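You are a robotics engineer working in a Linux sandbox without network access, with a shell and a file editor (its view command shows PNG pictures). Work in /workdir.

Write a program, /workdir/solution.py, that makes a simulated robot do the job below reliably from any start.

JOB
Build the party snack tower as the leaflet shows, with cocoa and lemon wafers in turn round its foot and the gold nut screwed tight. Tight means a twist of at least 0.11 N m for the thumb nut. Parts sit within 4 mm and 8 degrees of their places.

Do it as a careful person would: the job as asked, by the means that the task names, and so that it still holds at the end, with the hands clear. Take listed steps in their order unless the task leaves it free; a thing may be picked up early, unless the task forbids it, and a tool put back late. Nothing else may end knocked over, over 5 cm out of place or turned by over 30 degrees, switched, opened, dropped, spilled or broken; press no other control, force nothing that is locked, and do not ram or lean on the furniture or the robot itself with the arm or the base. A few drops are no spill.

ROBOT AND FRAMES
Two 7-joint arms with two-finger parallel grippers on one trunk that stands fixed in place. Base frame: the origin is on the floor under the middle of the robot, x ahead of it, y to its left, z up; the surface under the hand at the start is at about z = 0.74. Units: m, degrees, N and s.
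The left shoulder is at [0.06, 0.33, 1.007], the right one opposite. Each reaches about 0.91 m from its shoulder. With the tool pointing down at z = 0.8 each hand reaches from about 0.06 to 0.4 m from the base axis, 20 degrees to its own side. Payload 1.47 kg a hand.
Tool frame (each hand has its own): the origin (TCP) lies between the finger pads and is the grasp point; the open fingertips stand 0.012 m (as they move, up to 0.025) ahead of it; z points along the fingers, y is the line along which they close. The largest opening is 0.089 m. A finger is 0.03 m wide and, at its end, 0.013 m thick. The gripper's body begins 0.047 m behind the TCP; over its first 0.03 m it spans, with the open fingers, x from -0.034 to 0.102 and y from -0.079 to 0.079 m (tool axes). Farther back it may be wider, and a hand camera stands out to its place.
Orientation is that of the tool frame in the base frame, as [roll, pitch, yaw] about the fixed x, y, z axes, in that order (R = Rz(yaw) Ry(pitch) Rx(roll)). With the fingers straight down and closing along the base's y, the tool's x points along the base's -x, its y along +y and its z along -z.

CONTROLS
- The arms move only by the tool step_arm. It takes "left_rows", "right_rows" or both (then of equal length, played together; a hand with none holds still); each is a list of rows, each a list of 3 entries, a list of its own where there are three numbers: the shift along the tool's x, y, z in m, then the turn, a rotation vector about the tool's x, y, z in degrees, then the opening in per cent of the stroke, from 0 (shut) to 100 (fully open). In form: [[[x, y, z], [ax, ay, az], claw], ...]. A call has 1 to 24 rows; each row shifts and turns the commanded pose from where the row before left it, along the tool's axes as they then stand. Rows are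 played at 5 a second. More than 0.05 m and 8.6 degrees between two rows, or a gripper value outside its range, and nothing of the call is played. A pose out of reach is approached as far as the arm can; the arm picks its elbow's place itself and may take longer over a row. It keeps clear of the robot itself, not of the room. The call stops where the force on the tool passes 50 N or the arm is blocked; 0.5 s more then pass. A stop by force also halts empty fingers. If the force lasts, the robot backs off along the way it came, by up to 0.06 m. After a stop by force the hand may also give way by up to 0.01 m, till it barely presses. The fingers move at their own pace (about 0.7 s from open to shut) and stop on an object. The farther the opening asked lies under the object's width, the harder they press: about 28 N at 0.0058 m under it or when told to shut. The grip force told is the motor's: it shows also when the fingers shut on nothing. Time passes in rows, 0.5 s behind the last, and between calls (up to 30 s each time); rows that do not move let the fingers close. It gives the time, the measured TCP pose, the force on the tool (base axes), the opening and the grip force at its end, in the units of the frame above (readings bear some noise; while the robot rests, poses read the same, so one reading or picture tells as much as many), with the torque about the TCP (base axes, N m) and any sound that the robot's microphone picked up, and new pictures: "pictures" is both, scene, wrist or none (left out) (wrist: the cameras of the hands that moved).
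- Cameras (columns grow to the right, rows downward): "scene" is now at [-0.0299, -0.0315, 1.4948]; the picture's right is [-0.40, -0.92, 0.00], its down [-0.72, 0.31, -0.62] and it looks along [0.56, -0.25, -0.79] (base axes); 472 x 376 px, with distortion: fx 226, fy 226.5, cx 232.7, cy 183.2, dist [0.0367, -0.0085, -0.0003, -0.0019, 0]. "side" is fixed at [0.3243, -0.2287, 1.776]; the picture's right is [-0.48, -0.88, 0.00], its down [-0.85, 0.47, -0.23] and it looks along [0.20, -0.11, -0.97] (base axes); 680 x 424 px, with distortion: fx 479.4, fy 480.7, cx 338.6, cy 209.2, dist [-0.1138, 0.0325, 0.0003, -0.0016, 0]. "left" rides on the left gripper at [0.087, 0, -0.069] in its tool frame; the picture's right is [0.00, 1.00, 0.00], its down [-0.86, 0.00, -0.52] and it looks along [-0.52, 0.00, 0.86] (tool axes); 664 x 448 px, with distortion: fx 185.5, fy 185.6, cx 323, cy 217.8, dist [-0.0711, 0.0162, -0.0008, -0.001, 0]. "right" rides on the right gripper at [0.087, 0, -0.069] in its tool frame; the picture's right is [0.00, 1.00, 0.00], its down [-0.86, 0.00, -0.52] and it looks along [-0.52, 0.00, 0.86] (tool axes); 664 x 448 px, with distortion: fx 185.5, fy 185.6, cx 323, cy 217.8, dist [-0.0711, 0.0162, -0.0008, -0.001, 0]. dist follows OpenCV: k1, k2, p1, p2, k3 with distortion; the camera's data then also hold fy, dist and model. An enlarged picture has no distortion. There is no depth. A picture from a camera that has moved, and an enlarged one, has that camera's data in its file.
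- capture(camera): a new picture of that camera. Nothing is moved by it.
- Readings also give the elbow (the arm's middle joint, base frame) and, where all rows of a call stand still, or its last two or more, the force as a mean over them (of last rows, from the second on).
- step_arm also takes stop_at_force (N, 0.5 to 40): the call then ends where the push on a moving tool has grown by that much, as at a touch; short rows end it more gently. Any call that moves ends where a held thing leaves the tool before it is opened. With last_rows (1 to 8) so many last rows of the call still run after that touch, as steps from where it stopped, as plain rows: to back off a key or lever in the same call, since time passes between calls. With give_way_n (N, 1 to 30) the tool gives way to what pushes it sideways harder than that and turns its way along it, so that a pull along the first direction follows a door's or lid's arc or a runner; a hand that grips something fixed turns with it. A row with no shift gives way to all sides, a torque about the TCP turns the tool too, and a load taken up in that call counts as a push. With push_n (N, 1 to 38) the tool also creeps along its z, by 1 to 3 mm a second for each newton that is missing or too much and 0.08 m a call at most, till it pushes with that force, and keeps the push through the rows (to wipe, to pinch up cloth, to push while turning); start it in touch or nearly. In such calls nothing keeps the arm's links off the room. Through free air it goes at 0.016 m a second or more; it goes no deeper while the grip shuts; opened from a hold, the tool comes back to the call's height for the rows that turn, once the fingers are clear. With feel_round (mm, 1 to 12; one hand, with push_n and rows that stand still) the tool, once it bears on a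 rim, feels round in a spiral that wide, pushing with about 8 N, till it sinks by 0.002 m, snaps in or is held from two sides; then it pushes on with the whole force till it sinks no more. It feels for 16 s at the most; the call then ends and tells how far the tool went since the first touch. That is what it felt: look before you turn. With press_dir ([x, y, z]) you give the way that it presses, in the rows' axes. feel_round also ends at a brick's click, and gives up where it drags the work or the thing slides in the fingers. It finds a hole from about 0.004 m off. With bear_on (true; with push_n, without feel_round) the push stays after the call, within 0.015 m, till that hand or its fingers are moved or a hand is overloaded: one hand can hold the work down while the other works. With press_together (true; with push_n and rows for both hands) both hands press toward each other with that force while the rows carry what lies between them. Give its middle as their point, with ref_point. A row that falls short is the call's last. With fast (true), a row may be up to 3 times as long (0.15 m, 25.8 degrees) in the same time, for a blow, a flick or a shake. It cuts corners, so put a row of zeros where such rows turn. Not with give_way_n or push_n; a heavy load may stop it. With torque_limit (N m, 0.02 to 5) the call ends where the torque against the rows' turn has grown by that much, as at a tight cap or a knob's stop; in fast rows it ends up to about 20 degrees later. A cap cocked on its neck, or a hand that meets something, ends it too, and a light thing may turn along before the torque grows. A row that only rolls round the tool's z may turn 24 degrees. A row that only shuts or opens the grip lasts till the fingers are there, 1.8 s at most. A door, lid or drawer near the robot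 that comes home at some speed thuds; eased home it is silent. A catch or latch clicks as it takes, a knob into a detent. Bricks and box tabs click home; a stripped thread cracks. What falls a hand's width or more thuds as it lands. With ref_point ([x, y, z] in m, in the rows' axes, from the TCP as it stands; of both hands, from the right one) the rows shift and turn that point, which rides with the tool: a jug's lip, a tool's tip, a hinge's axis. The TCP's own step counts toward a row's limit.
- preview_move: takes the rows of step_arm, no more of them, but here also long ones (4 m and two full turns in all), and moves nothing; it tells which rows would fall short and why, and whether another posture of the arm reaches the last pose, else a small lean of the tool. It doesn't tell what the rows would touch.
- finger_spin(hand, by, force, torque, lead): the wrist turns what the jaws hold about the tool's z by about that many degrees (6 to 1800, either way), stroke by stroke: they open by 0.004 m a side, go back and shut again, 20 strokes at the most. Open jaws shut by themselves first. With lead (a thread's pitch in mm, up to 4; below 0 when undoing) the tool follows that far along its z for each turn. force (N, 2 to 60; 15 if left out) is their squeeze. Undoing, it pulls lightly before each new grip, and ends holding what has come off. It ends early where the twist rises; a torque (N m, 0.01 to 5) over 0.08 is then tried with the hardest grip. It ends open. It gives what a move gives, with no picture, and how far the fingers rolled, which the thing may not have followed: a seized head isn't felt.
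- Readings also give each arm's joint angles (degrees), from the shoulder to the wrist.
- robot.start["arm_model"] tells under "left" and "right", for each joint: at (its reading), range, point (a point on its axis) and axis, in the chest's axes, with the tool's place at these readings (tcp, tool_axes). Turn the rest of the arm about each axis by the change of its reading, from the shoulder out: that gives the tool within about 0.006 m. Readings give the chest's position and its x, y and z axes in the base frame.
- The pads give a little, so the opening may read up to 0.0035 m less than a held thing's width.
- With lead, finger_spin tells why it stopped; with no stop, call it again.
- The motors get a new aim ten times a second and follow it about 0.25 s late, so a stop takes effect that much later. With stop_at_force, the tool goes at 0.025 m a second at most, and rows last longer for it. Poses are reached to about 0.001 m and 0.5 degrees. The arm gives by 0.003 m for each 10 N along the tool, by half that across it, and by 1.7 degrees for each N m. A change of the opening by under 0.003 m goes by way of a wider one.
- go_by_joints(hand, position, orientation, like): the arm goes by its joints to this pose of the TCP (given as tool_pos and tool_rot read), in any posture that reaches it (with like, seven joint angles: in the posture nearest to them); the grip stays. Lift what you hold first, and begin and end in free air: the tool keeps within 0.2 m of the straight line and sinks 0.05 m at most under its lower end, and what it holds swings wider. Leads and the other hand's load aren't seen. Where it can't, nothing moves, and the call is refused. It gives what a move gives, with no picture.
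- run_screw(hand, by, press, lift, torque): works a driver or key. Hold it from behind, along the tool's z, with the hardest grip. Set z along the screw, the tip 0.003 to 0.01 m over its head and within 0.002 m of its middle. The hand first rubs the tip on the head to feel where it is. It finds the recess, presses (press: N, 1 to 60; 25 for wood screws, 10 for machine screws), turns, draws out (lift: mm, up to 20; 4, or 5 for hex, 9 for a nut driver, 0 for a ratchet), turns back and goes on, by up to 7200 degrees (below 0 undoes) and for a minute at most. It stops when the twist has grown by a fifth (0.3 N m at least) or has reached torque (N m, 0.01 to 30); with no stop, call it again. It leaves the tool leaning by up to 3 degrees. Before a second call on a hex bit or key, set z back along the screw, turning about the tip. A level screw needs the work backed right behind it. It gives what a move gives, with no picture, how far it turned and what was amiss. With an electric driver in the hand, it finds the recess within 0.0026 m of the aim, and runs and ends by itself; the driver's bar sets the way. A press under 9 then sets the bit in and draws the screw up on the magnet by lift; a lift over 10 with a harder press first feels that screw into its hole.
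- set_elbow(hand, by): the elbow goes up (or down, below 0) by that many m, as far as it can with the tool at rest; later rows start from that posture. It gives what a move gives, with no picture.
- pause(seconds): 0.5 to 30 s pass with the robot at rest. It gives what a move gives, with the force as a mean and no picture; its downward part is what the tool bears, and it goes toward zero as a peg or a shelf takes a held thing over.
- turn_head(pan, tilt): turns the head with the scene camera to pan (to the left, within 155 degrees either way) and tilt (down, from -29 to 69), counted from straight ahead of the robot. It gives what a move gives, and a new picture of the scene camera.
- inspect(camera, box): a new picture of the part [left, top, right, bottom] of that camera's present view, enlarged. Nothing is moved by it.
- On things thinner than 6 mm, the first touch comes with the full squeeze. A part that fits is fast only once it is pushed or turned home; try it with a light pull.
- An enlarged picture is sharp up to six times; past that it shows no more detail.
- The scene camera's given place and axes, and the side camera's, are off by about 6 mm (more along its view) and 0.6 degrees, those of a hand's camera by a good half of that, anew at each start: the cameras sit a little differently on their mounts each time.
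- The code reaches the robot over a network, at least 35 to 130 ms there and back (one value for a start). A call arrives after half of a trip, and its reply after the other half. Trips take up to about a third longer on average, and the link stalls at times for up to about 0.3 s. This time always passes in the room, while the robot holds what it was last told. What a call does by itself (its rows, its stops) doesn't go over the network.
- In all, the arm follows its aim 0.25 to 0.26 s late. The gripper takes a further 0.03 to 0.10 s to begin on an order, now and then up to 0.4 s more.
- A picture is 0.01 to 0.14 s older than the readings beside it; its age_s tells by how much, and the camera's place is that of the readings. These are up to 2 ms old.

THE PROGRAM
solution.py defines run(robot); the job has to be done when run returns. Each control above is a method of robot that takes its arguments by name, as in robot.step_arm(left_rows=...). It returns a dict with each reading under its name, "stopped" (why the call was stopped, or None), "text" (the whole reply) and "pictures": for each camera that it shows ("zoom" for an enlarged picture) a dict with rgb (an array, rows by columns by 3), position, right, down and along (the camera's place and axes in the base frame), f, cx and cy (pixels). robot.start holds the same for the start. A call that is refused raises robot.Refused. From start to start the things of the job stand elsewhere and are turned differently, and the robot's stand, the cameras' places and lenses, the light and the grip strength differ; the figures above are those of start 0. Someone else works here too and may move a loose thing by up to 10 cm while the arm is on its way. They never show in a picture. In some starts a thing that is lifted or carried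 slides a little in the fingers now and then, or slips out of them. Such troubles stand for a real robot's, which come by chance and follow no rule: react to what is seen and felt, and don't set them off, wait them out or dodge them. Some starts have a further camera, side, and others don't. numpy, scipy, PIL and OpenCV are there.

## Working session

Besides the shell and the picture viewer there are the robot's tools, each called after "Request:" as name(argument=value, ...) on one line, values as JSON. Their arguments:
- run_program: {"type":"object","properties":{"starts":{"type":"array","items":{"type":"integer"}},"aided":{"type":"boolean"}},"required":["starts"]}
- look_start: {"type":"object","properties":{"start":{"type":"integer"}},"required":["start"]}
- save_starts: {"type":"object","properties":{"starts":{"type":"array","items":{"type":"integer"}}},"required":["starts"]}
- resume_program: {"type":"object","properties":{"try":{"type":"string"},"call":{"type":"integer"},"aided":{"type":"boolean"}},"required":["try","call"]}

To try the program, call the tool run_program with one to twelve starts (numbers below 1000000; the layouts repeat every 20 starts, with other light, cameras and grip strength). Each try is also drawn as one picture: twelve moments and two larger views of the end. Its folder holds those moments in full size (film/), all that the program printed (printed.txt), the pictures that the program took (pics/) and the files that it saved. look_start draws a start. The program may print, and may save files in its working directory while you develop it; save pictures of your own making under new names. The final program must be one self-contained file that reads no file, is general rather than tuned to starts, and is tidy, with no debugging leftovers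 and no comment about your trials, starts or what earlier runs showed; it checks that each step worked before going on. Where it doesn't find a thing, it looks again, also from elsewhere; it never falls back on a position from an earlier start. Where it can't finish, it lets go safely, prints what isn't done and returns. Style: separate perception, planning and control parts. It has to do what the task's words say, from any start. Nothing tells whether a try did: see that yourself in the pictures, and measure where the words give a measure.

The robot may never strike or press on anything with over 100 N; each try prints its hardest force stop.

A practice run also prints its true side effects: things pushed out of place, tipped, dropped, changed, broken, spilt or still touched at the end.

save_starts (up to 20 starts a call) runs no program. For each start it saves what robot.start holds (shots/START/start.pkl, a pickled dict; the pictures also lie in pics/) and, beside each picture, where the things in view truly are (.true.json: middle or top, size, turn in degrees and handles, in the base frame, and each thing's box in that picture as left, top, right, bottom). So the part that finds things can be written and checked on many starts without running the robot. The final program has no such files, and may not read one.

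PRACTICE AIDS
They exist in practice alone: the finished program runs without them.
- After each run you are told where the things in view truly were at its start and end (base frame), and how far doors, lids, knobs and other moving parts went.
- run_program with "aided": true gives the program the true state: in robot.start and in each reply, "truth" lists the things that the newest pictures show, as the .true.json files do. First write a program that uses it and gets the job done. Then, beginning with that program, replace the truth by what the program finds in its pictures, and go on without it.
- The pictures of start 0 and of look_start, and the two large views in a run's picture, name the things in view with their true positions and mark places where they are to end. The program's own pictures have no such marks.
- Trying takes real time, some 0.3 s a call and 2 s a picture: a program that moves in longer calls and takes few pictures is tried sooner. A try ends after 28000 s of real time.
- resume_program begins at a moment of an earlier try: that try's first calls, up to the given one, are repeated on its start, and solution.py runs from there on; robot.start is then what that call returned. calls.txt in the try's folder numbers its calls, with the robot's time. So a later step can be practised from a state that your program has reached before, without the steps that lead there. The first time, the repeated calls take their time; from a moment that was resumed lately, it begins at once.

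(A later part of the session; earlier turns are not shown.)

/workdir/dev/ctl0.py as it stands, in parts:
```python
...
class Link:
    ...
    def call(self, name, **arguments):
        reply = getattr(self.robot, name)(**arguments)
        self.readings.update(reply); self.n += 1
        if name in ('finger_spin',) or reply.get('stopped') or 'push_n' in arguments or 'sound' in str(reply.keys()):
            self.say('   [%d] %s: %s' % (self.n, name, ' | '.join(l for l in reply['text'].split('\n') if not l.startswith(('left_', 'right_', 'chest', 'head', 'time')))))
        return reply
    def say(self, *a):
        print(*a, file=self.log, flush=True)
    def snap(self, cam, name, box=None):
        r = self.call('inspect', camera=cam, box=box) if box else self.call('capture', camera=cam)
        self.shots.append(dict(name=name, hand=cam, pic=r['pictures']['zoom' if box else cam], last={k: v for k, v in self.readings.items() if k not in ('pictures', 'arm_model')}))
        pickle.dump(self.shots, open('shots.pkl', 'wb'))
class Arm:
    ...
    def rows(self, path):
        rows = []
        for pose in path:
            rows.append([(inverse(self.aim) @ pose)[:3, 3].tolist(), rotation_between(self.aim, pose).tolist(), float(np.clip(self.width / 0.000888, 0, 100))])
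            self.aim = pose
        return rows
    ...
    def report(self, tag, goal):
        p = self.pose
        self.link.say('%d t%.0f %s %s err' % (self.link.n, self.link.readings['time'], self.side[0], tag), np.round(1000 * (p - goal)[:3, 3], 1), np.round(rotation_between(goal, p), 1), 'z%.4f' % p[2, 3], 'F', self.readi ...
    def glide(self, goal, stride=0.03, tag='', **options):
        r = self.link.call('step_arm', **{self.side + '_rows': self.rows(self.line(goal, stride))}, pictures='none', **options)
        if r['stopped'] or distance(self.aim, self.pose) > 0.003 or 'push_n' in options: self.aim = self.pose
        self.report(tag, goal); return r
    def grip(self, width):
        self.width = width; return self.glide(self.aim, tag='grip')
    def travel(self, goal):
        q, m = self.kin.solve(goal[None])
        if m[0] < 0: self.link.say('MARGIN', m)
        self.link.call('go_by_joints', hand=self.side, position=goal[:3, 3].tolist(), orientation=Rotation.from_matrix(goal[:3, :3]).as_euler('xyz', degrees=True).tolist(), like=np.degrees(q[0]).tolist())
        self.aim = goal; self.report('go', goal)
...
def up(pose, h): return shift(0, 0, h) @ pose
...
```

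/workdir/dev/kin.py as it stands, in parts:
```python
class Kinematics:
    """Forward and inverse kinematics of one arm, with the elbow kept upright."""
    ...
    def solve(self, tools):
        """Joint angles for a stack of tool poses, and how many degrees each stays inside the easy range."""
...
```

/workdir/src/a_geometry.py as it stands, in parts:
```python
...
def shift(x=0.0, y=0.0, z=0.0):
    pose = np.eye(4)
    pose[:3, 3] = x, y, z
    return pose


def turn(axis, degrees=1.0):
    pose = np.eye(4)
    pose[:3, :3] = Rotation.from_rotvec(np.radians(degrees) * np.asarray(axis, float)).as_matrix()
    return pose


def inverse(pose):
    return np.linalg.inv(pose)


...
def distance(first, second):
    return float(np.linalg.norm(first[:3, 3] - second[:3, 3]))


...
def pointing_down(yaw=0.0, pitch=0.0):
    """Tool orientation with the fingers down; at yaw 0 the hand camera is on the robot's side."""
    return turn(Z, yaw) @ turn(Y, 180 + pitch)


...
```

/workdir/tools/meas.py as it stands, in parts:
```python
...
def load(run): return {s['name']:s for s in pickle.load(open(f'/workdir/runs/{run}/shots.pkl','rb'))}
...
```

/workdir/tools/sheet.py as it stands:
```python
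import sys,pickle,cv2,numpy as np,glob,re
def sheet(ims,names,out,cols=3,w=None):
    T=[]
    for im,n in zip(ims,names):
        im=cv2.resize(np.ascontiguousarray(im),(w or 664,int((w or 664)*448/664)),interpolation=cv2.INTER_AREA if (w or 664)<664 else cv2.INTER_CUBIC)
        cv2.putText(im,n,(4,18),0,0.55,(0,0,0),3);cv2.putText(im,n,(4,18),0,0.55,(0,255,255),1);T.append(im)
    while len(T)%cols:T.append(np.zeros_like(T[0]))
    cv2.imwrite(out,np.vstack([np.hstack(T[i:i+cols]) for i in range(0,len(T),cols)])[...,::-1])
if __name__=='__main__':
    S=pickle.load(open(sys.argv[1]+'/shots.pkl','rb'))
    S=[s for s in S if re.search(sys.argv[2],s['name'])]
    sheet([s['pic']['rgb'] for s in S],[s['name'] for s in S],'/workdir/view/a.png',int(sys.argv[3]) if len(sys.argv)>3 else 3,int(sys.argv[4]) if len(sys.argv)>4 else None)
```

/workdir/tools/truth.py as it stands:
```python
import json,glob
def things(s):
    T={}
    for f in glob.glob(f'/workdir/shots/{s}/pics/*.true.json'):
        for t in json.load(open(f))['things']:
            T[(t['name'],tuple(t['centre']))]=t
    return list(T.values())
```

```bash
cd /workdir; grep -v " go err" runs/008_start0/log.txt | sed -n '1,32p' | cut -c1-250; echo ...; grep insert runs/008_start0/log.txt | cut -c1-200; tail -11 runs/008_start0/log.txt | cut -c1-400; python3 tools/sheet.py runs/008_start0 'post_(held|over|done)|w2_(held|over|in)|large' 3 560
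```

```text
3 t8 r  err [0.1 0.7 0. ] [ 0.1 -0.3  0.1] z0.9080 F [-0.3, -0.8, 0.8] T [0.0, -0.03, 0.03] w 0.0502 0.0
4 t10 r  err [0.5 0.6 0.7] [ 0.1 -0.3  0.1] z0.8787 F [0.4, 0.5, 0.8] T [-0.01, 0.0, 0.02] w 0.0502 0.0
5 t12 r grip err [0.5 0.4 1.6] [ 0.  -0.2  0.1] z0.8796 F [0.3, 0.1, 0.0] T [-0.01, -0.02, 0.0] w 0.024 28.2
7 t13 r  err [0.6 0.3 0.2] [ 0.1 -0.3  0.1] z0.9082 F [0.4, -0.1, -2.3] T [0.02, 0.03, 0.01] w 0.024 27.5
8 t15 r  err [-0.6 -0.8  0.7] [ 0.1 -0.2  0.1] z1.0507 F [-0.2, 0.1, -1.3] T [-0.03, -0.01, 0.01] w 0.024 28.1
11 t19 r  err [0.2 1.5 0.6] [-0.2 -0.   0.1] z0.9141 F [0.6, -0.1, -0.6] T [-0.02, 0.0, 0.02] w 0.024 27.9
13 t21 r insert err [-0.1  0.8  3.7] [ 0.  -0.1  0.1] z0.8862 F [-2.0, 0.2, 7.1] T [-0.13, 0.26, 0.02] w 0.024 27.9
15 t23 r grip err [-0.2  0.   0. ] [-0.1  0.1  0. ] z0.8862 F [-0.4, -0.3, 0.5] T [0.0, -0.03, 0.02] w 0.05 0.1
16 t24 r  err [-0.7 -1.8 -4. ] [-0.1  0.1  0. ] z0.9122 F [-0.1, 0.1, 0.0] T [-0.01, 0.01, 0.01] w 0.05 0.0
17 t25 r  err [-0.4  1.4  1.3] [0. 0. 0.] z1.0513 F [0.8, 0.7, -0.6] T [-0.02, 0.01, 0.01] w 0.05 0.1
20 t31 r  err [-0.4  2.1  1.2] [-0.1 -0.1 -0.1] z0.8652 F [0.3, 0.0, 0.8] T [0.0, 0.01, 0.0] w 0.0562 0.0
21 t33 r  err [0.2 0.2 0. ] [-0.1  0.  -0.1] z0.8340 F [-0.4, 0.2, -0.7] T [-0.01, 0.0, -0.01] w 0.0562 0.1
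22 t35 r grip err [-0.   0.2 -0.4] [-0.1 -0.1 -0.1] z0.8336 F [-0.7, -0.4, 0.1] T [-0.03, 0.0, 0.03] w 0.0399 27.3
24 t36 r  err [-0.8  1.2 -0.2] [-0.1 -0.1 -0.2] z0.8638 F [0.5, 0.3, -0.1] T [0.03, 0.01, 0.02] w 0.0399 27.9
25 t38 r  err [ 1.7  1.2 -0.6] [-0.2 -0.2 -0.1] z1.0494 F [-0.5, 0.3, -0.1] T [0.04, 0.0, 0.01] w 0.0399 27.9
28 t42 r  err [ 2.9  1.1 -0.6] [-0.1  0.1  0. ] z0.8734 F [0.4, -0.1, 0.3] T [0.01, -0.01, 0.01] w 0.0399 28.4
30 t44 r insert err [-1.7 -0.7  2.8] [ 0.   0.6 -0. ] z0.8458 F [2.3, 0.0, 2.4] T [0.05, -0.19, 0.03] w 0.0399 27.6
32 t46 r grip err [-0.1 -0.1  0. ] [ 0.1 -0.  -0.1] z0.8458 F [-0.2, 0.3, -0.3] T [0.04, 0.03, 0.01] w 0.0469 0.1
33 t47 r  err [-0.6 -1.1 -0.1] [-0.2 -0.6 -0.1] z0.8757 F [0.1, 0.2, -0.4] T [0.0, -0.02, -0.02] w 0.0469 0.1
34 t48 r  err [ 0.4  2.1 -2.3] [ 0.1 -0.7 -0.1] z1.0477 F [0.1, 0.2, 0.0] T [0.01, 0.01, -0.01] w 0.0469 0.1
37 t54 r  err [ 1.  -2.1  0.6] [-0.  0. -0.] z0.8646 F [-0.2, 0.1, 1.4] T [-0.02, -0.01, -0.02] w 0.0558 0.0
38 t56 r  err [ 0.8 -1.   0.7] [-0.  -0.1 -0. ] z0.8347 F [0.3, -0.1, -0.7] T [0.0, -0.01, 0.0] w 0.0558 0.1
39 t57 r grip err [ 1.  -1.1  1. ] [-0.  0. -0.] z0.8350 F [-0.6, -0.3, 0.0] T [0.03, 0.02, 0.0] w 0.0401 27.5
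41 t59 r  err [ 1.2 -0.7  0.9] [-0.   0.  -0.1] z0.8649 F [-0.8, 0.3, -0.3] T [0.01, 0.0, 0.01] w 0.0401 27.8
42 t61 r  err [ 3.1 -1.   0.1] [-0.1 -0.1 -0. ] z1.0501 F [0.4, 0.0, -0.7] T [0.04, 0.01, -0.02] w 0.0401 28.5
45 t66 r  err [ 0.3 -0.5  0. ] [ 0.   0.2 -0.2] z0.8740 F [0.2, -0.3, 0.4] T [0.0, -0.01, 0.01] w 0.0401 28.0
47 t68 r insert err [0.7 0.4 3.7] [-0.  -0.3  0. ] z0.8467 F [-2.1, 0.0, 8.1] T [-0.09, 0.14, -0.03] w 0.0401 28.3
49 t70 r grip err [-0.1 -0.2  0. ] [0.  0.1 0.1] z0.8467 F [0.4, 0.3, -0.3] T [0.03, 0.01, -0.01] w 0.0469 0.0
50 t71 r  err [-0.9 -1.1 -5.1] [0.  0.1 0.1] z0.8716 F [-0.3, -0.1, -0.5] T [-0.02, 0.01, 0.01] w 0.0469 0.0
51 t72 r  err [0.7 1.9 3.8] [-0.1 -0.   0. ] z1.0538 F [0.2, 0.2, -0.9] T [-0.02, -0.01, 0.01] w 0.0469 0.1
54 t77 r  err [ 1.4 -1.3  1.2] [ 0.1 -0.1  0. ] z0.8652 F [0.6, 0.0, 0.0] T [0.0, 0.04, -0.01] w 0.0556 0.1
55 t79 r  err [0.2 0.6 1. ] [ 0.1 -0.1  0. ] z0.8350 F [-0.2, 0.7, -0.6] T [0.01, 0.02, 0.03] w 0.0556 0.0
...
13 t21 r insert err [-0.1  0.8  3.7] [ 0.  -0.1  0.1] z0.8862 F [-2.0, 0.2, 7.1] T [-0.13, 0.26, 0.02] w 0.024 27.9
30 t44 r insert err [-1.7 -0.7  2.8] [ 0.   0.6 -0. ] z0.8458 F [2.3, 0.0, 2.4] T [0.05, -0.19, 0.03] w 0.0399 27.6
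47 t68 r insert err [0.7 0.4 3.7] [-0.  -0.3  0. ] z0.8467 F [-2.1, 0.0, 8.1] T [-0.09, 0.14, -0.03] w 0.0401 28.3
64 t92 r insert err [ 0.3  0.6 22.8] [-0.   0.1  0.1] z0.8658 F [-0.2, -0.2, -0.4] T [-0.02, 0.0, 0.0] w 0.0401 28.0
81 t115 r insert err [ 0.6 -0.3  3.4] [-0.1  0.2  0.1] z0.8464 F [-2.7, 1.3, 6.7] T [-0.01, 0.13, -0.01] w 0.0401 27.7
98 t141 r insert err [1.  1.2 2.6] [-0.1  0.  -0. ] z0.8456 F [-1.4, -1.0, 4.3] T [0.06, 0.16, 0.0] w 0.0398 27.9
102 t145 r  err [ 0.1 -0.5 -0.3] [0. 0. 0.] z1.0497 F [1.1, -0.2, 0.0] T [0.02, 0.03, 0.0] w 0.0471 0.0
collar at call 103
104 t147 l go err [-0.6 -0.5 -0.5] [-0.2  0.3  0. ] z1.0192 F [1.1, -0.1, 0.2] T [0.0, -0.05, 0.01] w 0.0889 0.0
105 t150 r go err [ 0.5  0.5 -0.3] [-0.3 -0.3 -0.3] z1.0194 F [-0.4, 0.4, -0.2] T [-0.01, -0.02, 0.0] w 0.0471 0.0
106 t152 l down err [-2.1  1.1 -0.5] [-0.1 -0.1 -0. ] z0.7692 F [-0.1, -0.5, 0.9] T [0.02, 0.01, -0.01] w 0.0501 0.0
106 t152 r down err [ 2.6  0.1 -0.4] [-0.1 -0.   0.2] z0.7693 F [-0.1, -1.0, -0.1] T [-0.02, 0.0, 0.0] w 0.05 0.1
108 t154 l close err [-2.2 -0.3  0.1] [ 0.  -0.1 -0. ] z0.7698 F [-0.9, 0.5, 0.4] T [0.02, -0.03, -0.01] w 0.0501 0.1
108 t154 r close err [ 1.7  0.5 -0.4] [0.  0.1 0.2] z0.7693 F [0.5, -0.1, -0.1] T [0.01, 0.0, -0.03] w 0.05 0.1
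   [109] step_arm: left joints allow a turn about the tool's z of: [90.0, -350.0] | right joints allow a turn about the tool's z of: [170.0, -230.0]
109 t156 l press err [ 0.2 -0.1 -2.6] [-0.2  0.3  0. ] z0.7971 F [-5.9, 0.9, 0.1] T [0.0, 0.11, 0.19] w 0.0501 0.3
109 t156 r press err [-1.4 -1.6  0.3] [0.1 0.6 0.6] z0.8000 F [6.5, -0.3, 0.5] T [-0.03, -0.1, -0.11] w 0.05 0.3
```

View /workdir/view/a.png

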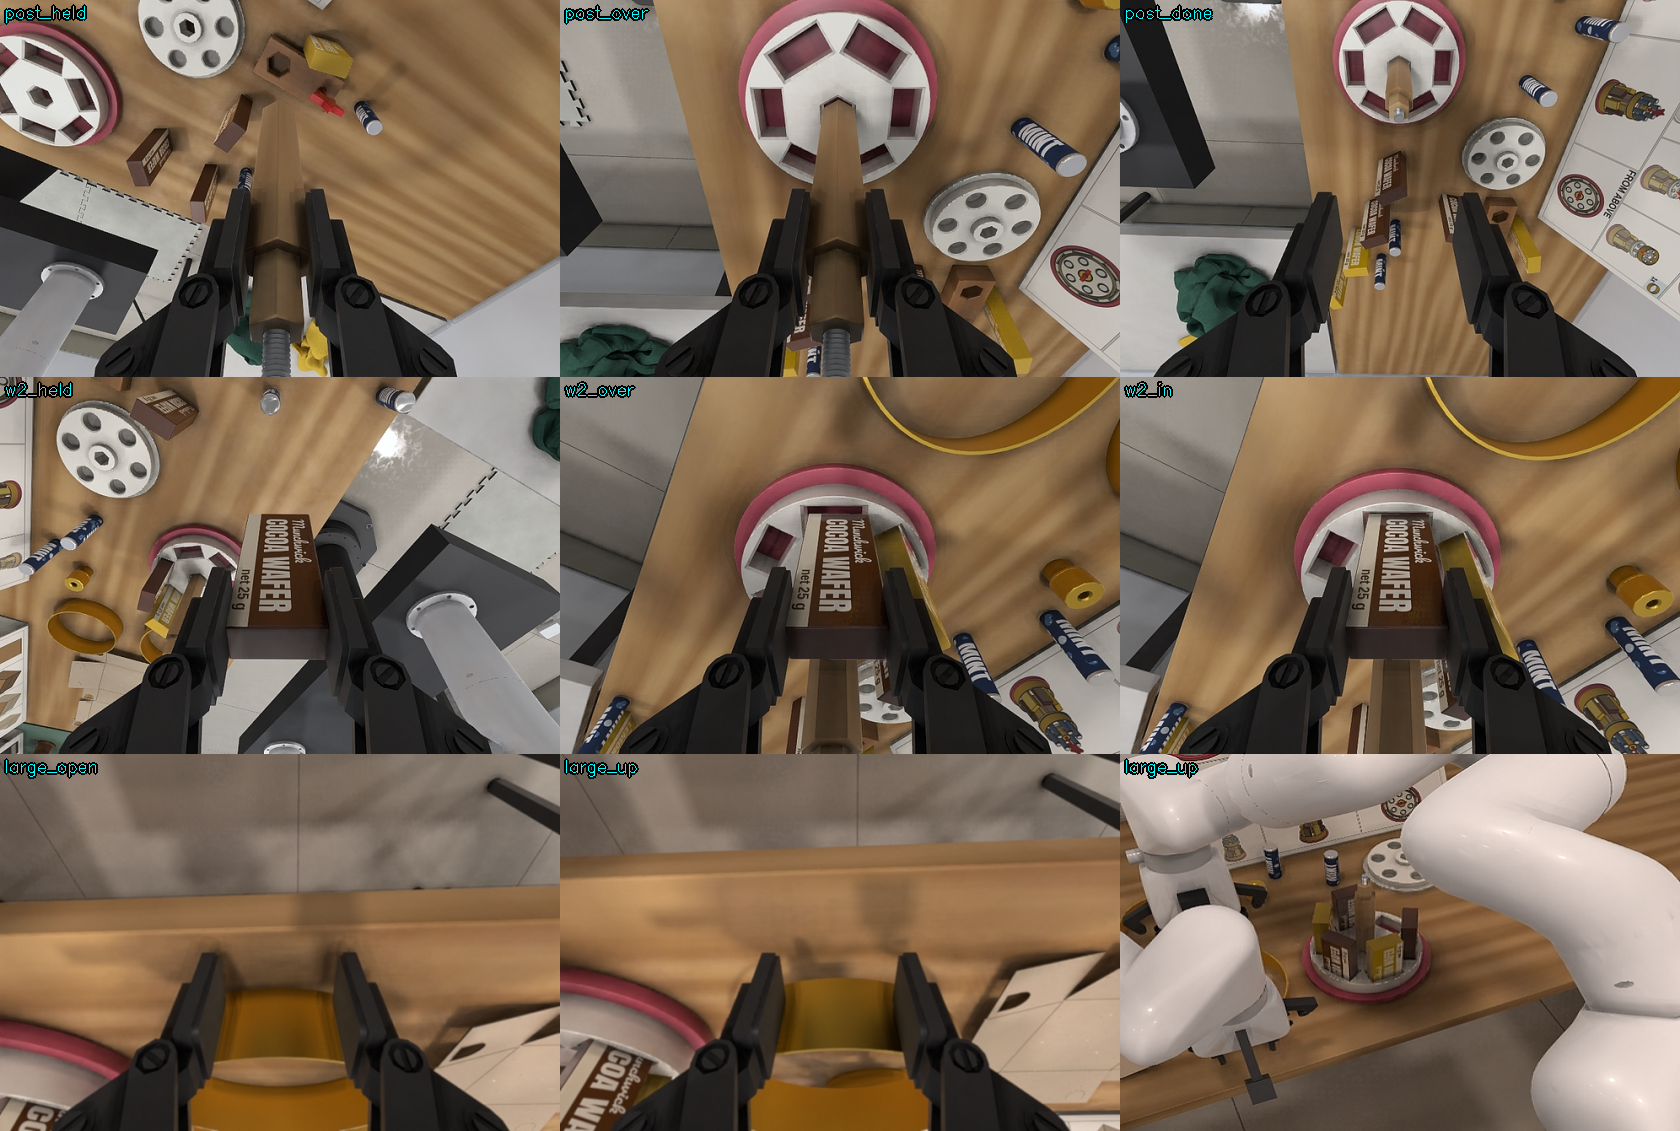

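```bash
cd /workdir && tail -9 runs/008_start0/calls.txt | cut -c1-200; cat > dev/t2.py <<'EOF'
def hands_of(ro, gap):
    def hands(c, axis, extra):
        rad = 0.015 + np.sqrt(ro ** 2 - (gap / 2) ** 2) + extra
        return [shift(*c) @ turn(Z, axis + k) @ shift(rad, 0, 0.008) @ pointing_down(180, -10) @ shift(0, 0, -0.022) for k in (0, 180)]
    return hands
def run(robot):
    st = pickle.load(open('/workdir/shots/0/start.pkl', 'rb'))
    L = Link(robot); l, r = Arm(L, 'left', st), Arm(L, 'right', st); l.width = r.width = 0.05
    L.say(list(robot.start.keys()))
    def both(shifts, tag, **o):
        l.aim, r.aim = l.pose, r.pose
        A, B = l.aim, r.aim
        mid = (inverse(B) @ np.r_[(A[:3, 3] + B[:3, 3]) / 2, 1])[:3].tolist()
        if 'push_n' in o: o.update(press_together=True, ref_point=mid)
        rep = L.call('step_arm', left_rows=l.rows([shift(*s) @ A for s in shifts]), right_rows=r.rows([shift(*s) @ B for s in shifts]), pictures='none', **o)
        l.report(tag, l.aim); r.report(tag, r.aim)
        L.say('   mid', np.round((l.pose + r.pose)[:3, 3] / 2, 4), 'span', round(distance(l.pose, r.pose), 4))
    mid = lambda: (l.pose + r.pose)[:3, 3] / 2
    def go(goal, stride, tag, **o):
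        d = np.array(goal) - mid(); n = int(np.ceil(np.linalg.norm(d) / stride))
        both([d * (i + 1) / n for i in range(n)], tag, **o)
    go((0.48, -0.046, 0.975), 0.015, 'up', push_n=6)
    L.snap('left', 'up', [100, 100, 546, 400]); L.snap('right', 'up', [100, 100, 546, 400])
    go((0.504, -0.2381, 0.975), 0.015, 'over', push_n=6)
    L.snap('left', 'over', [100, 100, 546, 400]); L.snap('right', 'over', [100, 100, 546, 400]); L.snap('scene', 'over', [150, 110, 330, 250])
    go((0.504, -0.2381, 0.812), 0.015, 'down', push_n=6)
    L.snap('left', 'low', [100, 100, 546, 400]); L.snap('right', 'low', [100, 100, 546, 400]); L.snap('scene', 'low', [150, 110, 330, 250])
    go((0.504, -0.2381, 0.809), 0.003, 'trim', push_n=6)
    go((0.504, -0.2381, 0.781), 0.003, 'seat', push_n=6, stop_at_force=6)
    L.snap('left', 'seat', [100, 100, 546, 400])
EOF
cat src/a_geometry.py dev/kin.py dev/ctl0.py dev/t2.py > solution.py
```

```text
103 145.1 s inspect
104 146.9 s go_by_joints
105 149.6 s go_by_joints
106 152.0 s step_arm
107 152.1 s inspect
108 153.8 s step_arm
109 155.8 s step_arm
110 156.0 s inspect
111 156.2 s inspect
```

Request:
resume_program(try="008_start0", call=109)

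```text
start 0: the program crashed; ended at 171 s after 13 calls; force stops 2, the hardest at 68 N; side effects: tower collar is still touched; picture: runs/009_start0/film.png
truly, at the start (base frame, m): tower base middle [0.504, -0.238, 0.757], turned -87.0 degrees; six-sided post middle [0.69, -0.485, 0.831], turned -90.0 degrees; cocoa wafer middle [0.5, -0.391, 0.786], turned 31.0 degrees; lemon wafer middle [0.447, -0.552, 0.786], turned -171.0 degrees; cocoa wafer middle [0.477, -0.48, 0.786], turned -154.0 degrees; lemon wafer middle [0.403, -0.64, 0.786], turned -67.0 degrees; cocoa wafer middle [0.605, -0.468, 0.786], turned -10.0 degrees; lemon wafer middle [0.732, -0.522, 0.786], turned -75.0 degrees; upper tier middle [0.674, -0.372, 0.753], turned -90.0 degrees; mint roll middle [0.389, -0.589, 0.775], turned 173.0 degrees; mint roll middle [0.728, -0.183, 0.775], turned -74.0 degrees; mint roll middle [0.678, -0.256, 0.775], turned 145.0 degrees; mint roll middle [0.485, -0.623, 0.775], turned -52.0 degrees; mint roll middle [0.694, -0.619, 0.775], turned -68.0 degrees; mint roll middle [0.51, -0.528, 0.775], turned -37.0 degrees; large gold collar middle [0.479, -0.045, 0.757], turned -82.0 degrees
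truly, at the end (base frame, m): tower base middle [0.505, -0.24, 0.757], turned -87.0 degrees; six-sided post middle [0.506, -0.235, 0.839], turned -27.0 degrees; cocoa wafer middle [0.556, -0.238, 0.799], turned 93.0 degrees; lemon wafer middle [0.529, -0.192, 0.798], turned -27.0 degrees; cocoa wafer middle [0.476, -0.195, 0.798], turned 33.0 degrees; lemon wafer middle [0.455, -0.243, 0.799], turned 93.0 degrees; cocoa wafer middle [0.481, -0.288, 0.798], turned -27.0 degrees; lemon wafer middle [0.732, -0.522, 0.786], turned -75.0 degrees; upper tier middle [0.674, -0.372, 0.753], turned -90.0 degrees; mint roll middle [0.389, -0.589, 0.775], turned 173.0 degrees; mint roll middle [0.728, -0.183, 0.775], turned -74.0 degrees; mint roll middle [0.678, -0.256, 0.775], turned 145.0 degrees; mint roll middle [0.485, -0.623, 0.775], turned -52.0 degrees; mint roll middle [0.694, -0.619, 0.775], turned -68.0 degrees; mint roll middle [0.51, -0.528, 0.775], turned -37.0 degrees; large gold collar middle [0.509, -0.207, 0.821], turned -84.0 degrees
Traceback (most recent call last):
  File "solution.py", line 231, in run
    go((0.504, -0.2381, 0.781), 0.003, 'seat', push_n=6, stop_at_force=6)
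    ~~^^^^^^^^^^^^^^^^^^^^^^^^^^^^^^^^^^^^^^^^^^^^^^^^^^^^^^^^^^^^^^^^^^^
  File "solution.py", line 223, in go
    both([d * (i + 1) / n for i in range(n)], tag, **o)
    ~~~~^^^^^^^^^^^^^^^^^^^^^^^^^^^^^^^^^^^^^^^^^^^^^^^
  File "solution.py", line 217, in both
    rep = L.call('step_arm', left_rows=l.rows([shift(*s) @ A for s in shifts]), right_rows=r.rows([shift(*s) @ B for s in shifts]), pictures='none', **o)
  File "solution.py", line 154, in call
    reply = getattr(self.robot, name)(**arguments)
Refused: the rows must be a list of 1 to 24 entries
```

```bash
cd /workdir; cat runs/009_start0/log.txt | cut -c1-420; python3 tools/sheet.py runs/009_start0 . 4 450
```

```text
['stopped', 'text', 'time', 'left_tool_pos', 'left_tool_rot', 'left_wrist_force', 'left_ft_torque', 'left_opening', 'left_finger_force', 'left_joint angles', 'left_elbow', 'right_tool_pos', 'right_tool_rot', 'right_wrist_force', 'right_ft_torque', 'right_opening', 'right_finger_force', 'right_joint angles', 'right_elbow', "left joints allow a turn about the tool's z of", "right joints allow a turn about the tool's z 
   [1] step_arm: left joints allow a turn about the tool's z of: [40.0, -300.0] | right joints allow a turn about the tool's z of: [150.0, -220.0]
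1 t160 l up err [0.8 0.2 1.8] [ 0.1  0.  -0. ] z0.9753 F [-5.4, 1.1, 0.1] T [0.04, 0.09, 0.14] w 0.0499 0.1
1 t160 r up err [ 0.6  0.6 -0.5] [-0.  -0.1 -0.1] z0.9760 F [5.9, -0.9, -0.1] T [-0.02, -0.12, -0.06] w 0.05 0.1
   mid [ 0.4807 -0.0456  0.9756] span 0.1801
   [4] step_arm: left joints allow a turn about the tool's z of: [60.0, -310.0] | right joints allow a turn about the tool's z of: [0.0, -200.0] | the left wrist leant on something, up to 54 N | heard: thud | hardest press of base, trunk or arm so far: 53 N | stops so far: 1 | stopped in row 13 (left hand): the arm was blocked (hand on the other arm); the commanded pose is now the measured one
4 t164 l over err [-0.5 36.6  2. ] [0.1 0.1 0.2] z0.9767 F [1.0, 0.3, 0.6] T [0.04, 0.06, 0.0] w 0.0499 0.0
4 t164 r over err [ 0.5 21.   4.7] [0.4 0.7 1.9] z0.9801 F [-0.1, 0.0, -0.1] T [0.04, 0.01, 0.01] w 0.05 0.0
   mid [ 0.504  -0.2093  0.9784] span 0.1824
   [8] step_arm: left joints allow a turn about the tool's z of: [70.0, -320.0] | right joints allow a turn about the tool's z of: [170.0, -220.0] | hardest press of base, trunk or arm so far: 53 N | stops so far: 2, the hardest at 68 N | stopped in row 12 (left hand): the force on the tool passed its limit at 68 N (the readings are from after the stop); the commanded pose is now the measured one
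8 t167 l down err [22.5  0.2 58.9] [-1.  -0.3 -0.4] z0.8692 F [-5.7, 3.0, 9.7] T [0.33, 0.14, 0.01] w 0.0515 4.5
8 t167 r down err [-10.   16.2  51.7] [ 1.9  2.  -0.8] z0.8654 F [0.9, 1.8, 4.7] T [0.22, 0.1, 0.02] w 0.0506 2.1
   mid [ 0.5102 -0.2299  0.8673] span 0.1487
   [12] step_arm: left joints allow a turn about the tool's z of: [70.0, -320.0] | right joints allow a turn about the tool's z of: [100.0, -220.0] | hardest press of base, trunk or arm so far: 53 N | stops so far: 3, the hardest at 68 N | stopped in row 12 (left hand): the force on the tool passed its limit at 52 N (the readings are from after the stop); the commanded pose is now the measured one
12 t170 l trim err [ 7.2  5.  56.5] [-1.3 -1.  -0.7] z0.8674 F [-6.3, 5.4, 8.7] T [0.28, 0.15, 0.14] w 0.0515 4.1
12 t170 r trim err [ 6.8 12.2 46.7] [ 2.4  1.2 -1.3] z0.8538 F [-1.7, -0.4, 5.0] T [0.29, 0.03, 0.25] w 0.0526 9.0
   mid [ 0.511  -0.2295  0.8606] span 0.1487
```

View /workdir/view/a.png

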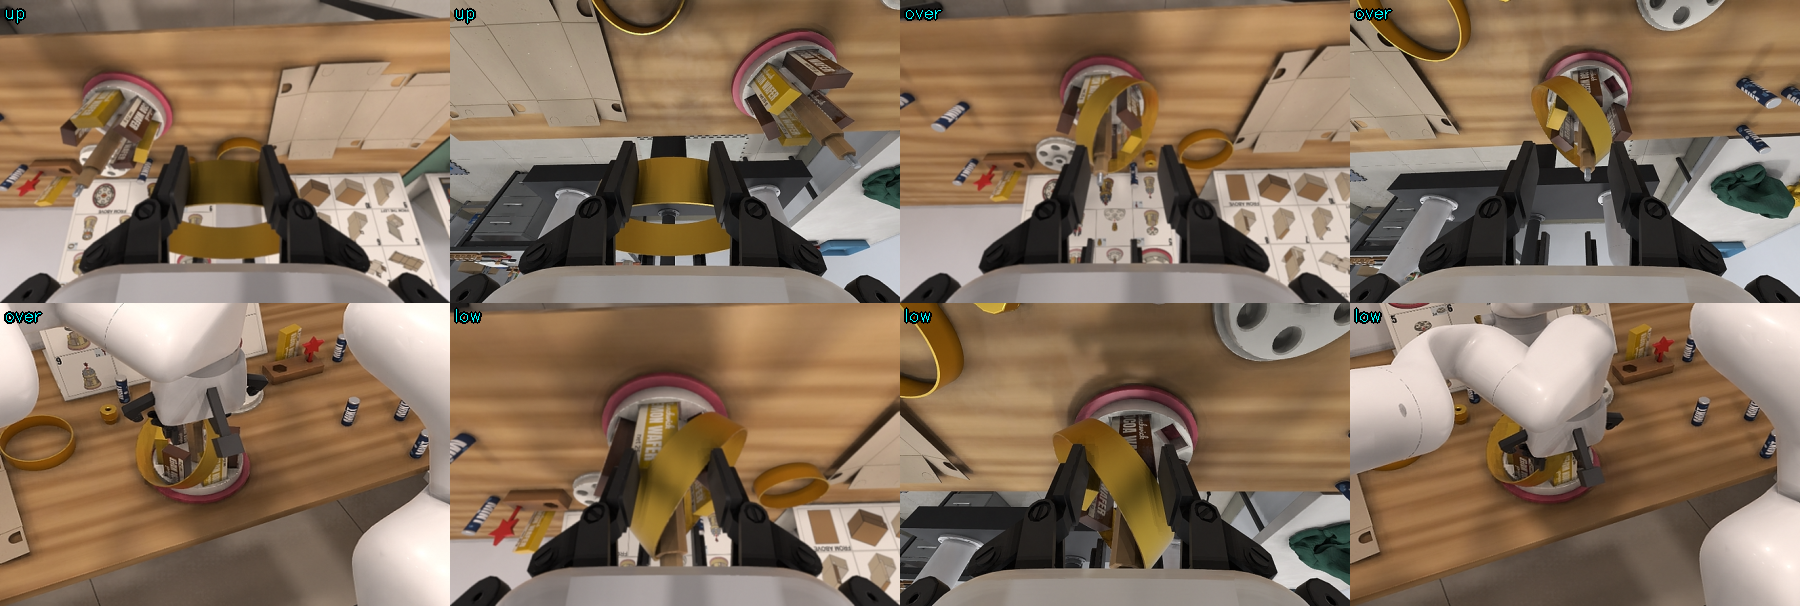

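```bash
cd /workdir && python3 - <<'EOF'
import pickle,numpy as np,sys
sys.path.insert(0,'tools')
from truth import things
exec(open('src/a_geometry.py').read()+open('dev/kin.py').read())
s=pickle.load(open('shots/0/start.pkl','rb'));print(s['arm_model']['left']['range'])
K={h:Kinematics(s,h) for h in('left','right')}
A=np.arange(-30,200,10)
print(' '*44,' '.join('%3d'%a for a in A))
for n in range(20):
    T={t['name']:np.array(t['centre']) for t in things(n)}
    b,c=T['tower base'],T['large gold collar'];d=b-c
    m=[]
    for h,k in(('left',0),('right',180)):
        P=np.array([shift(c[0],c[1],0.78)@turn(Z,a+k)@shift(0.091,0,0)@pointing_down(180,-10) for a in A]);m.append(K[h].solve(P)[1])
    print('%2d base %.2f %.2f col %.2f %5.2f d %.3f ax %3d'%(n,*b[:2],*c[:2],np.hypot(*d[:2]),np.degrees(np.arctan2(-d[1],-d[0]))),' '.join('%3d'%v for v in np.min(m,0)))
EOF
python3 tools/sheet.py runs/005_start0 'gx_0|gx_50|gy' 3 600
```

```text
[[-175.0, 175.0], [-116.0, 118.0], [-175.0, 175.0], [-3.0, 181.0], [-175.0, 175.0], [-95.0, 178.0], [-175.0, 175.0]]
                                             -30 -20 -10   0  10  20  30  40  50  60  70  80  90 100 110 120 130 140 150 160 170 180 190
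 0 base 0.50 -0.24 col 0.48 -0.04 d 0.195 ax  97  19  15  12   8   5   3   0   2   3   6   9  12  16  13  10   7   6  -4   6   8  11  15  18
 1 base 0.37 -0.20 col 0.36  0.01 d 0.215 ax  94  21  18  14  11   7   4   1   0  -5   0   2   5   8   5   2   0  -1   0   0   3   6   9  13
 2 base 0.45 -0.14 col 0.41  0.07 d 0.219 ax  98  27  23  19  15  11   8   5   4  -5   4   6   9  12   8   5   2   0  -1  -1   0   3   6   9
 3 base 0.37 -0.21 col 0.37  0.05 d 0.259 ax  90  25  21  17  13  10   6   3   1  -5   1   3   5   9   6   2   0  -1  -2   0   1   4   7  11
 4 base 0.40 -0.20 col 0.39  0.02 d 0.219 ax  92  23  19  15  11   8   5   2   0  -2   1   3   6  10   6   3   1   0   0   0   2   5   8  12
 5 base 0.40 -0.14 col 0.37  0.06 d 0.202 ax  96  25  21  17  14  10   7   4   2  -5   1   3   6   9   6   3   0  -1  -5   0   1   4   7  10
 6 base 0.52 -0.24 col 0.54 -0.04 d 0.203 ax  84 -90 -90 -90  10   8   6  -6   6   7  10  13  17  21  18  15  12  10  -4   5  11  13  17  21
 7 base 0.40 -0.20 col 0.41 -0.00 d 0.192 ax  85  21  17  13  10   6   3   1  -1   0   2   4   8  11   8   4   2   0   0   1   4   7  10  14
 8 base 0.36 -0.19 col 0.35  0.01 d 0.193 ax  91  21  18  14  10   7   4   1   0  -5   0   2   4   8   4   2   0  -2   0   0   3   6  10  13
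 9 base 0.36 -0.13 col 0.34  0.07 d 0.208 ax  93  26  23  19  15  11   8   5   2   1   1   2   5   4   0  -3  -6  -7  -8  -7  -5  -1   1   5
10 base 0.47 -0.15 col 0.42  0.04 d 0.198 ax 104  25  21  17  13   9   6   4   2   0   3   5   9  12   8   5   2   0  -5   0   1   4   7  11
11 base 0.51 -0.16 col 0.47  0.06 d 0.220 ax 102  27  23  19  15  12   9   6  -1   3   7   9  12  15  11   8   5   2   1   0   2   4   7  11
12 base 0.45 -0.14 col 0.43  0.06 d 0.201 ax  92  26  22  18  14  11   8   5   3   0   5   7  10  13   9   6   3   1   0   0   1   4   7  10
13 base 0.33 -0.15 col 0.30  0.07 d 0.221 ax  96  26  23  19  15  11   8   5   2   0  -5   0   1  -2  -6  -9 -12 -13 -13 -11  -9  -5  -1   2
14 base 0.40 -0.14 col 0.39  0.05 d 0.192 ax  92  25  21  17  13   9   6   3   2  -5   2   4   7  10   7   3   1   0  -6   0   1   4   7  11
15 base 0.33 -0.15 col 0.31  0.06 d 0.211 ax  95  25  21  18  14  11   7   4   1   0  -2   0   2   0  -4  -7  -9 -11 -10  -8  -6  -2   1   5
16 base 0.34 -0.16 col 0.33  0.05 d 0.209 ax  91  24  20  17  13   9   6   3   1   0   0   1   4   4   1  -2  -4  -5  -5  -4  -1   1   5   9
17 base 0.39 -0.23 col 0.38  0.02 d 0.256 ax  91  23  19  15  11   8   5   2   0  -3   1   3   6   9   6   3   0   0   0   0   2   5   8  12
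18 base 0.41 -0.21 col 0.39  0.01 d 0.225 ax  94  22  18  14  10   7   4   1   0   0   1   4   7  10   7   3   1   0   0   1   3   6   9  13
19 base 0.43 -0.15 col 0.43  0.05 d 0.206 ax  88  26  22  18  14  10   7   5   2   0   5   7  10  13   9   6   3   1   0   0   1   4   7  11
```

View /workdir/view/a.png

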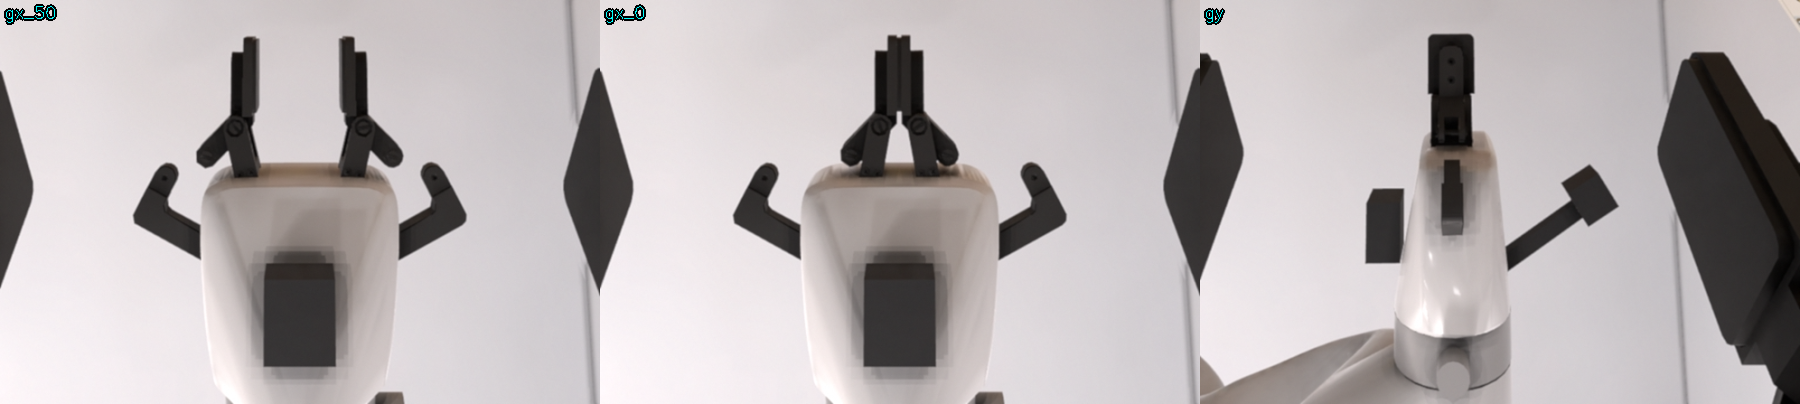

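```bash
cd /workdir && cat > dev/t3.py <<'EOF'
HAND = [150, 120, 496, 353]
def run(robot):
    st = pickle.load(open('/workdir/shots/0/start.pkl', 'rb'))
    L = Link(robot); r = Arm(L, 'right', st)
    r.travel(shift(0.40, -0.45, 1.05) @ pointing_down(180))
    l = Arm.__new__(Arm); L.call('pause', seconds=0.5); l = Arm(L, 'left', st)
    P = 19; DEP = 0.008
    G = shift(0, 0.0752, 0.034 - DEP) @ pointing_down(180, P) @ shift(0, 0, -0.025)
    C = shift(0.4799, -0.0457, 0.74)
    l.travel(up(C @ G, 0.1)); l.width = 0.016; l.glide(up(C @ G, 0.02)); l.glide(C @ G, 0.005); l.grip(0)
    g = inverse(C) @ l.pose; L.say('g', np.round(1000 * (g - G)[:3, 3], 1))
    L.snap('left', 'grip', HAND)
    l.glide(up(C @ G, 0.03), 0.01); l.glide(up(C @ G, 0.20)); L.snap('left', 'held', HAND); L.snap('right', 'side')
    B = shift(0.504, -0.238, 0.74) @ turn(Z, 2.0)
    def pose(z, off):
        depth = max(0, 0.844 - (z + 0.034 - DEP))
        ang = np.degrees(max(depth, 0.007) * np.tan(np.radians(P)) / 0.0752)
        return B @ shift(0, off, z - 0.74) @ turn(Z, -ang) @ G
    l.glide(pose(0.94, 0)); l.glide(pose(0.86, 0), 0.02); l.glide(pose(0.83, 0), 0.005, stop_at_force=5)
    L.snap('left', 'around', HAND)
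    OFF = 0.0045
    l.glide(pose(0.826, OFF), 0.003, stop_at_force=5)
    rep = L.call('step_arm', left_rows=l.rows([pose(z, OFF) for z in np.arange(0.823, 0.7755, -0.003)]), pictures='none', stop_at_force=4); l.report('deep', l.aim)
    if rep['stopped']: l.aim = l.pose
    L.snap('left', 'deep', HAND); L.snap('scene', 'deep', [170, 130, 290, 226])
    l.glide(shift(0, -OFF, 0) @ l.aim, 0.001, tag='centre', stop_at_force=3)
    L.snap('left', 'centre', HAND)
    l.glide(up(l.aim, -0.006), 0.001, tag='engage', stop_at_force=3)
    L.snap('left', 'engage', HAND); L.snap('scene', 'engage', [170, 130, 290, 226])
    l.grip(0.006); L.snap('left', 'let', HAND)
    l.glide(shift(0, 0.002, 0) @ l.aim @ shift(0, 0, -0.06), 0.006, tag='out'); l.glide(up(l.aim, 0.1))
    L.snap('left', 'done', HAND); L.snap('scene', 'done', [170, 130, 290, 226])
EOF
cat src/a_geometry.py dev/kin.py dev/ctl0.py dev/t3.py > solution.py; sed -i 's/    L = Link(robot); r = Arm(L, .right., st)/    L = Link(robot); L.call("pause", seconds=0.5); r = Arm(L, "right", st)/' solution.py dev/t3.py
```

```text
(no output)
```

Request:
resume_program(try="008_start0", call=103)

```text
start 0: the program ran to its end; ended at 182 s after 31 calls; force stops 0; side effects: none; picture: runs/010_start0/film.png
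truly, at the start (base frame, m): tower base middle [0.504, -0.238, 0.757], turned -87.0 degrees; six-sided post middle [0.69, -0.485, 0.831], turned -90.0 degrees; cocoa wafer middle [0.5, -0.391, 0.786], turned 31.0 degrees; lemon wafer middle [0.447, -0.552, 0.786], turned -171.0 degrees; cocoa wafer middle [0.477, -0.48, 0.786], turned -154.0 degrees; lemon wafer middle [0.403, -0.64, 0.786], turned -67.0 degrees; cocoa wafer middle [0.605, -0.468, 0.786], turned -10.0 degrees; lemon wafer middle [0.732, -0.522, 0.786], turned -75.0 degrees; upper tier middle [0.674, -0.372, 0.753], turned -90.0 degrees; mint roll middle [0.389, -0.589, 0.775], turned 173.0 degrees; mint roll middle [0.728, -0.183, 0.775], turned -74.0 degrees; mint roll middle [0.678, -0.256, 0.775], turned 145.0 degrees; mint roll middle [0.485, -0.623, 0.775], turned -52.0 degrees; mint roll middle [0.694, -0.619, 0.775], turned -68.0 degrees; mint roll middle [0.51, -0.528, 0.775], turned -37.0 degrees; large gold collar middle [0.479, -0.045, 0.757], turned -82.0 degrees
truly, at the end (base frame, m): tower base middle [0.504, -0.242, 0.757], turned -88.0 degrees; six-sided post middle [0.504, -0.241, 0.838], turned -28.0 degrees; cocoa wafer middle [0.557, -0.24, 0.798], turned 92.0 degrees; lemon wafer middle [0.53, -0.194, 0.798], turned -28.0 degrees; cocoa wafer middle [0.476, -0.195, 0.798], turned 33.0 degrees; lemon wafer middle [0.451, -0.244, 0.798], turned 91.0 degrees; cocoa wafer middle [0.479, -0.289, 0.798], turned -28.0 degrees; lemon wafer middle [0.732, -0.522, 0.786], turned -75.0 degrees; upper tier middle [0.674, -0.372, 0.753], turned -90.0 degrees; mint roll middle [0.389, -0.589, 0.775], turned 173.0 degrees; mint roll middle [0.728, -0.183, 0.775], turned -74.0 degrees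; mint roll middle [0.678, -0.256, 0.775], turned 145.0 degrees; mint roll middle [0.485, -0.623, 0.775], turned -52.0 degrees; mint roll middle [0.694, -0.619, 0.775], turned -68.0 degrees; mint roll middle [0.51, -0.528, 0.775], turned -37.0 degrees; large gold collar middle [0.504, -0.242, 0.769], turned -91.0 degrees
```

```bash
cd /workdir; cat runs/010_start0/log.txt | cut -c1-330; python3 tools/sheet.py runs/010_start0 'grip|held|around|deep|centre|engage|let' 3 560
```

```text
2 t149 r go err [ 0.8 -0.8  0.8] [-0.1  0.1 -0.1] z1.0508 F [-1.0, -0.6, -0.3] T [0.02, 0.03, 0.01] w 0.0468 0.0
4 t154 l go err [ 0.3 -0.3 -0.4] [-0.1  0.1 -0.1] z0.8892 F [0.0, -0.9, -0.7] T [-0.02, -0.01, -0.02] w 0.0889 0.0
5 t155 l  err [1.5 0.6 2.1] [-0.1  0.2 -0.2] z0.8117 F [0.0, 0.1, -0.4] T [-0.01, 0.04, -0.01] w 0.0155 0.1
6 t157 l  err [-0.4  0.2 -0.5] [-0.1  0.1 -0.1] z0.7891 F [-0.2, -0.2, 1.0] T [0.03, 0.04, 0.0] w 0.0155 0.1
7 t158 l grip err [-0.3  0.3 -0.4] [-0.1  0.1 -0.1] z0.7892 F [0.2, 1.0, -1.1] T [0.02, -0.02, -0.01] w 0.0027 25.3
g [-0.3  0.3 -0.4]
9 t159 l  err [ 1.2  0.3 -0.4] [-0.1  0.1 -0.1] z0.8192 F [0.7, -0.3, -0.3] T [0.03, 0.0, 0.02] w 0.0027 24.9
10 t161 l  err [-0.9 -0.1  0.1] [-0.1  0.1 -0.1] z0.9897 F [-0.5, -0.3, -0.3] T [0.01, 0.01, 0.0] w 0.0027 24.5
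13 t163 l  err [-0.8  0.6 -1.3] [-0.   0.1  0.1] z0.9883 F [0.4, -0.6, -0.2] T [0.01, 0.01, -0.01] w 0.0027 24.5
14 t165 l  err [0.1 0.5 0.1] [-0.1  0.1  0.1] z0.9097 F [0.0, 0.0, -0.8] T [0.03, 0.0, 0.02] w 0.0027 25.5
15 t167 l  err [ 1.3 -0.1  1. ] [-0.1  0.1  0.1] z0.8806 F [0.1, 0.1, -0.4] T [0.03, 0.01, 0.0] w 0.0027 24.8
17 t168 l  err [1.2 0.7 0.1] [-0.1  0.1  0.1] z0.8757 F [0.7, -0.9, -0.8] T [-0.02, 0.03, 0.01] w 0.0027 25.1
   [18] step_arm: left joints allow a turn about the tool's z of: [250.0, -160.0] | stopped in row 16 (left hand): the force on the tool changed by as much as was asked; the commanded pose now lies on the row's line, as far along as the tool got
18 t172 l deep err [-0.  -0.6  5.3] [-0.2  0.1 -0.7] z0.8329 F [0.6, 0.3, 0.3] T [-0.03, 0.01, 0.01] w 0.0027 24.9
21 t174 l centre err [-0.8  1.  -0.6] [ 0.7  0.1 -0.3] z0.8323 F [-0.7, 2.0, 1.3] T [0.0, 0.04, -0.01] w 0.0027 24.7
   [23] step_arm: left joints allow a turn about the tool's z of: [250.0, -160.0] | stopped in row 6 (left hand): the force on the tool changed by as much as was asked; the commanded pose now lies on the row's line, as far along as the tool got
23 t176 l engage err [-0.8  1.   5.4] [ 0.6  0.1 -0.3] z0.8323 F [0.9, 1.9, 0.3] T [0.05, 0.03, 0.03] w 0.0027 24.5
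26 t178 l grip err [-0.4 -0.9  0.2] [-0.4 -0.1  0.1] z0.8325 F [0.1, 0.7, 2.8] T [-0.04, 0.06, -0.04] w 0.0064 0.1
28 t181 l out err [-0.2 -0.8 -0.7] [-0.4 -0.1  0.1] z0.8883 F [-0.5, -0.2, -0.2] T [0.02, 0.02, -0.02] w 0.0064 0.0
29 t182 l  err [-0.6 -1.4 -0.3] [-0.3 -0.3  0.2] z0.9887 F [0.6, -0.1, 0.3] T [-0.02, -0.02, 0.03] w 0.0064 0.1
```

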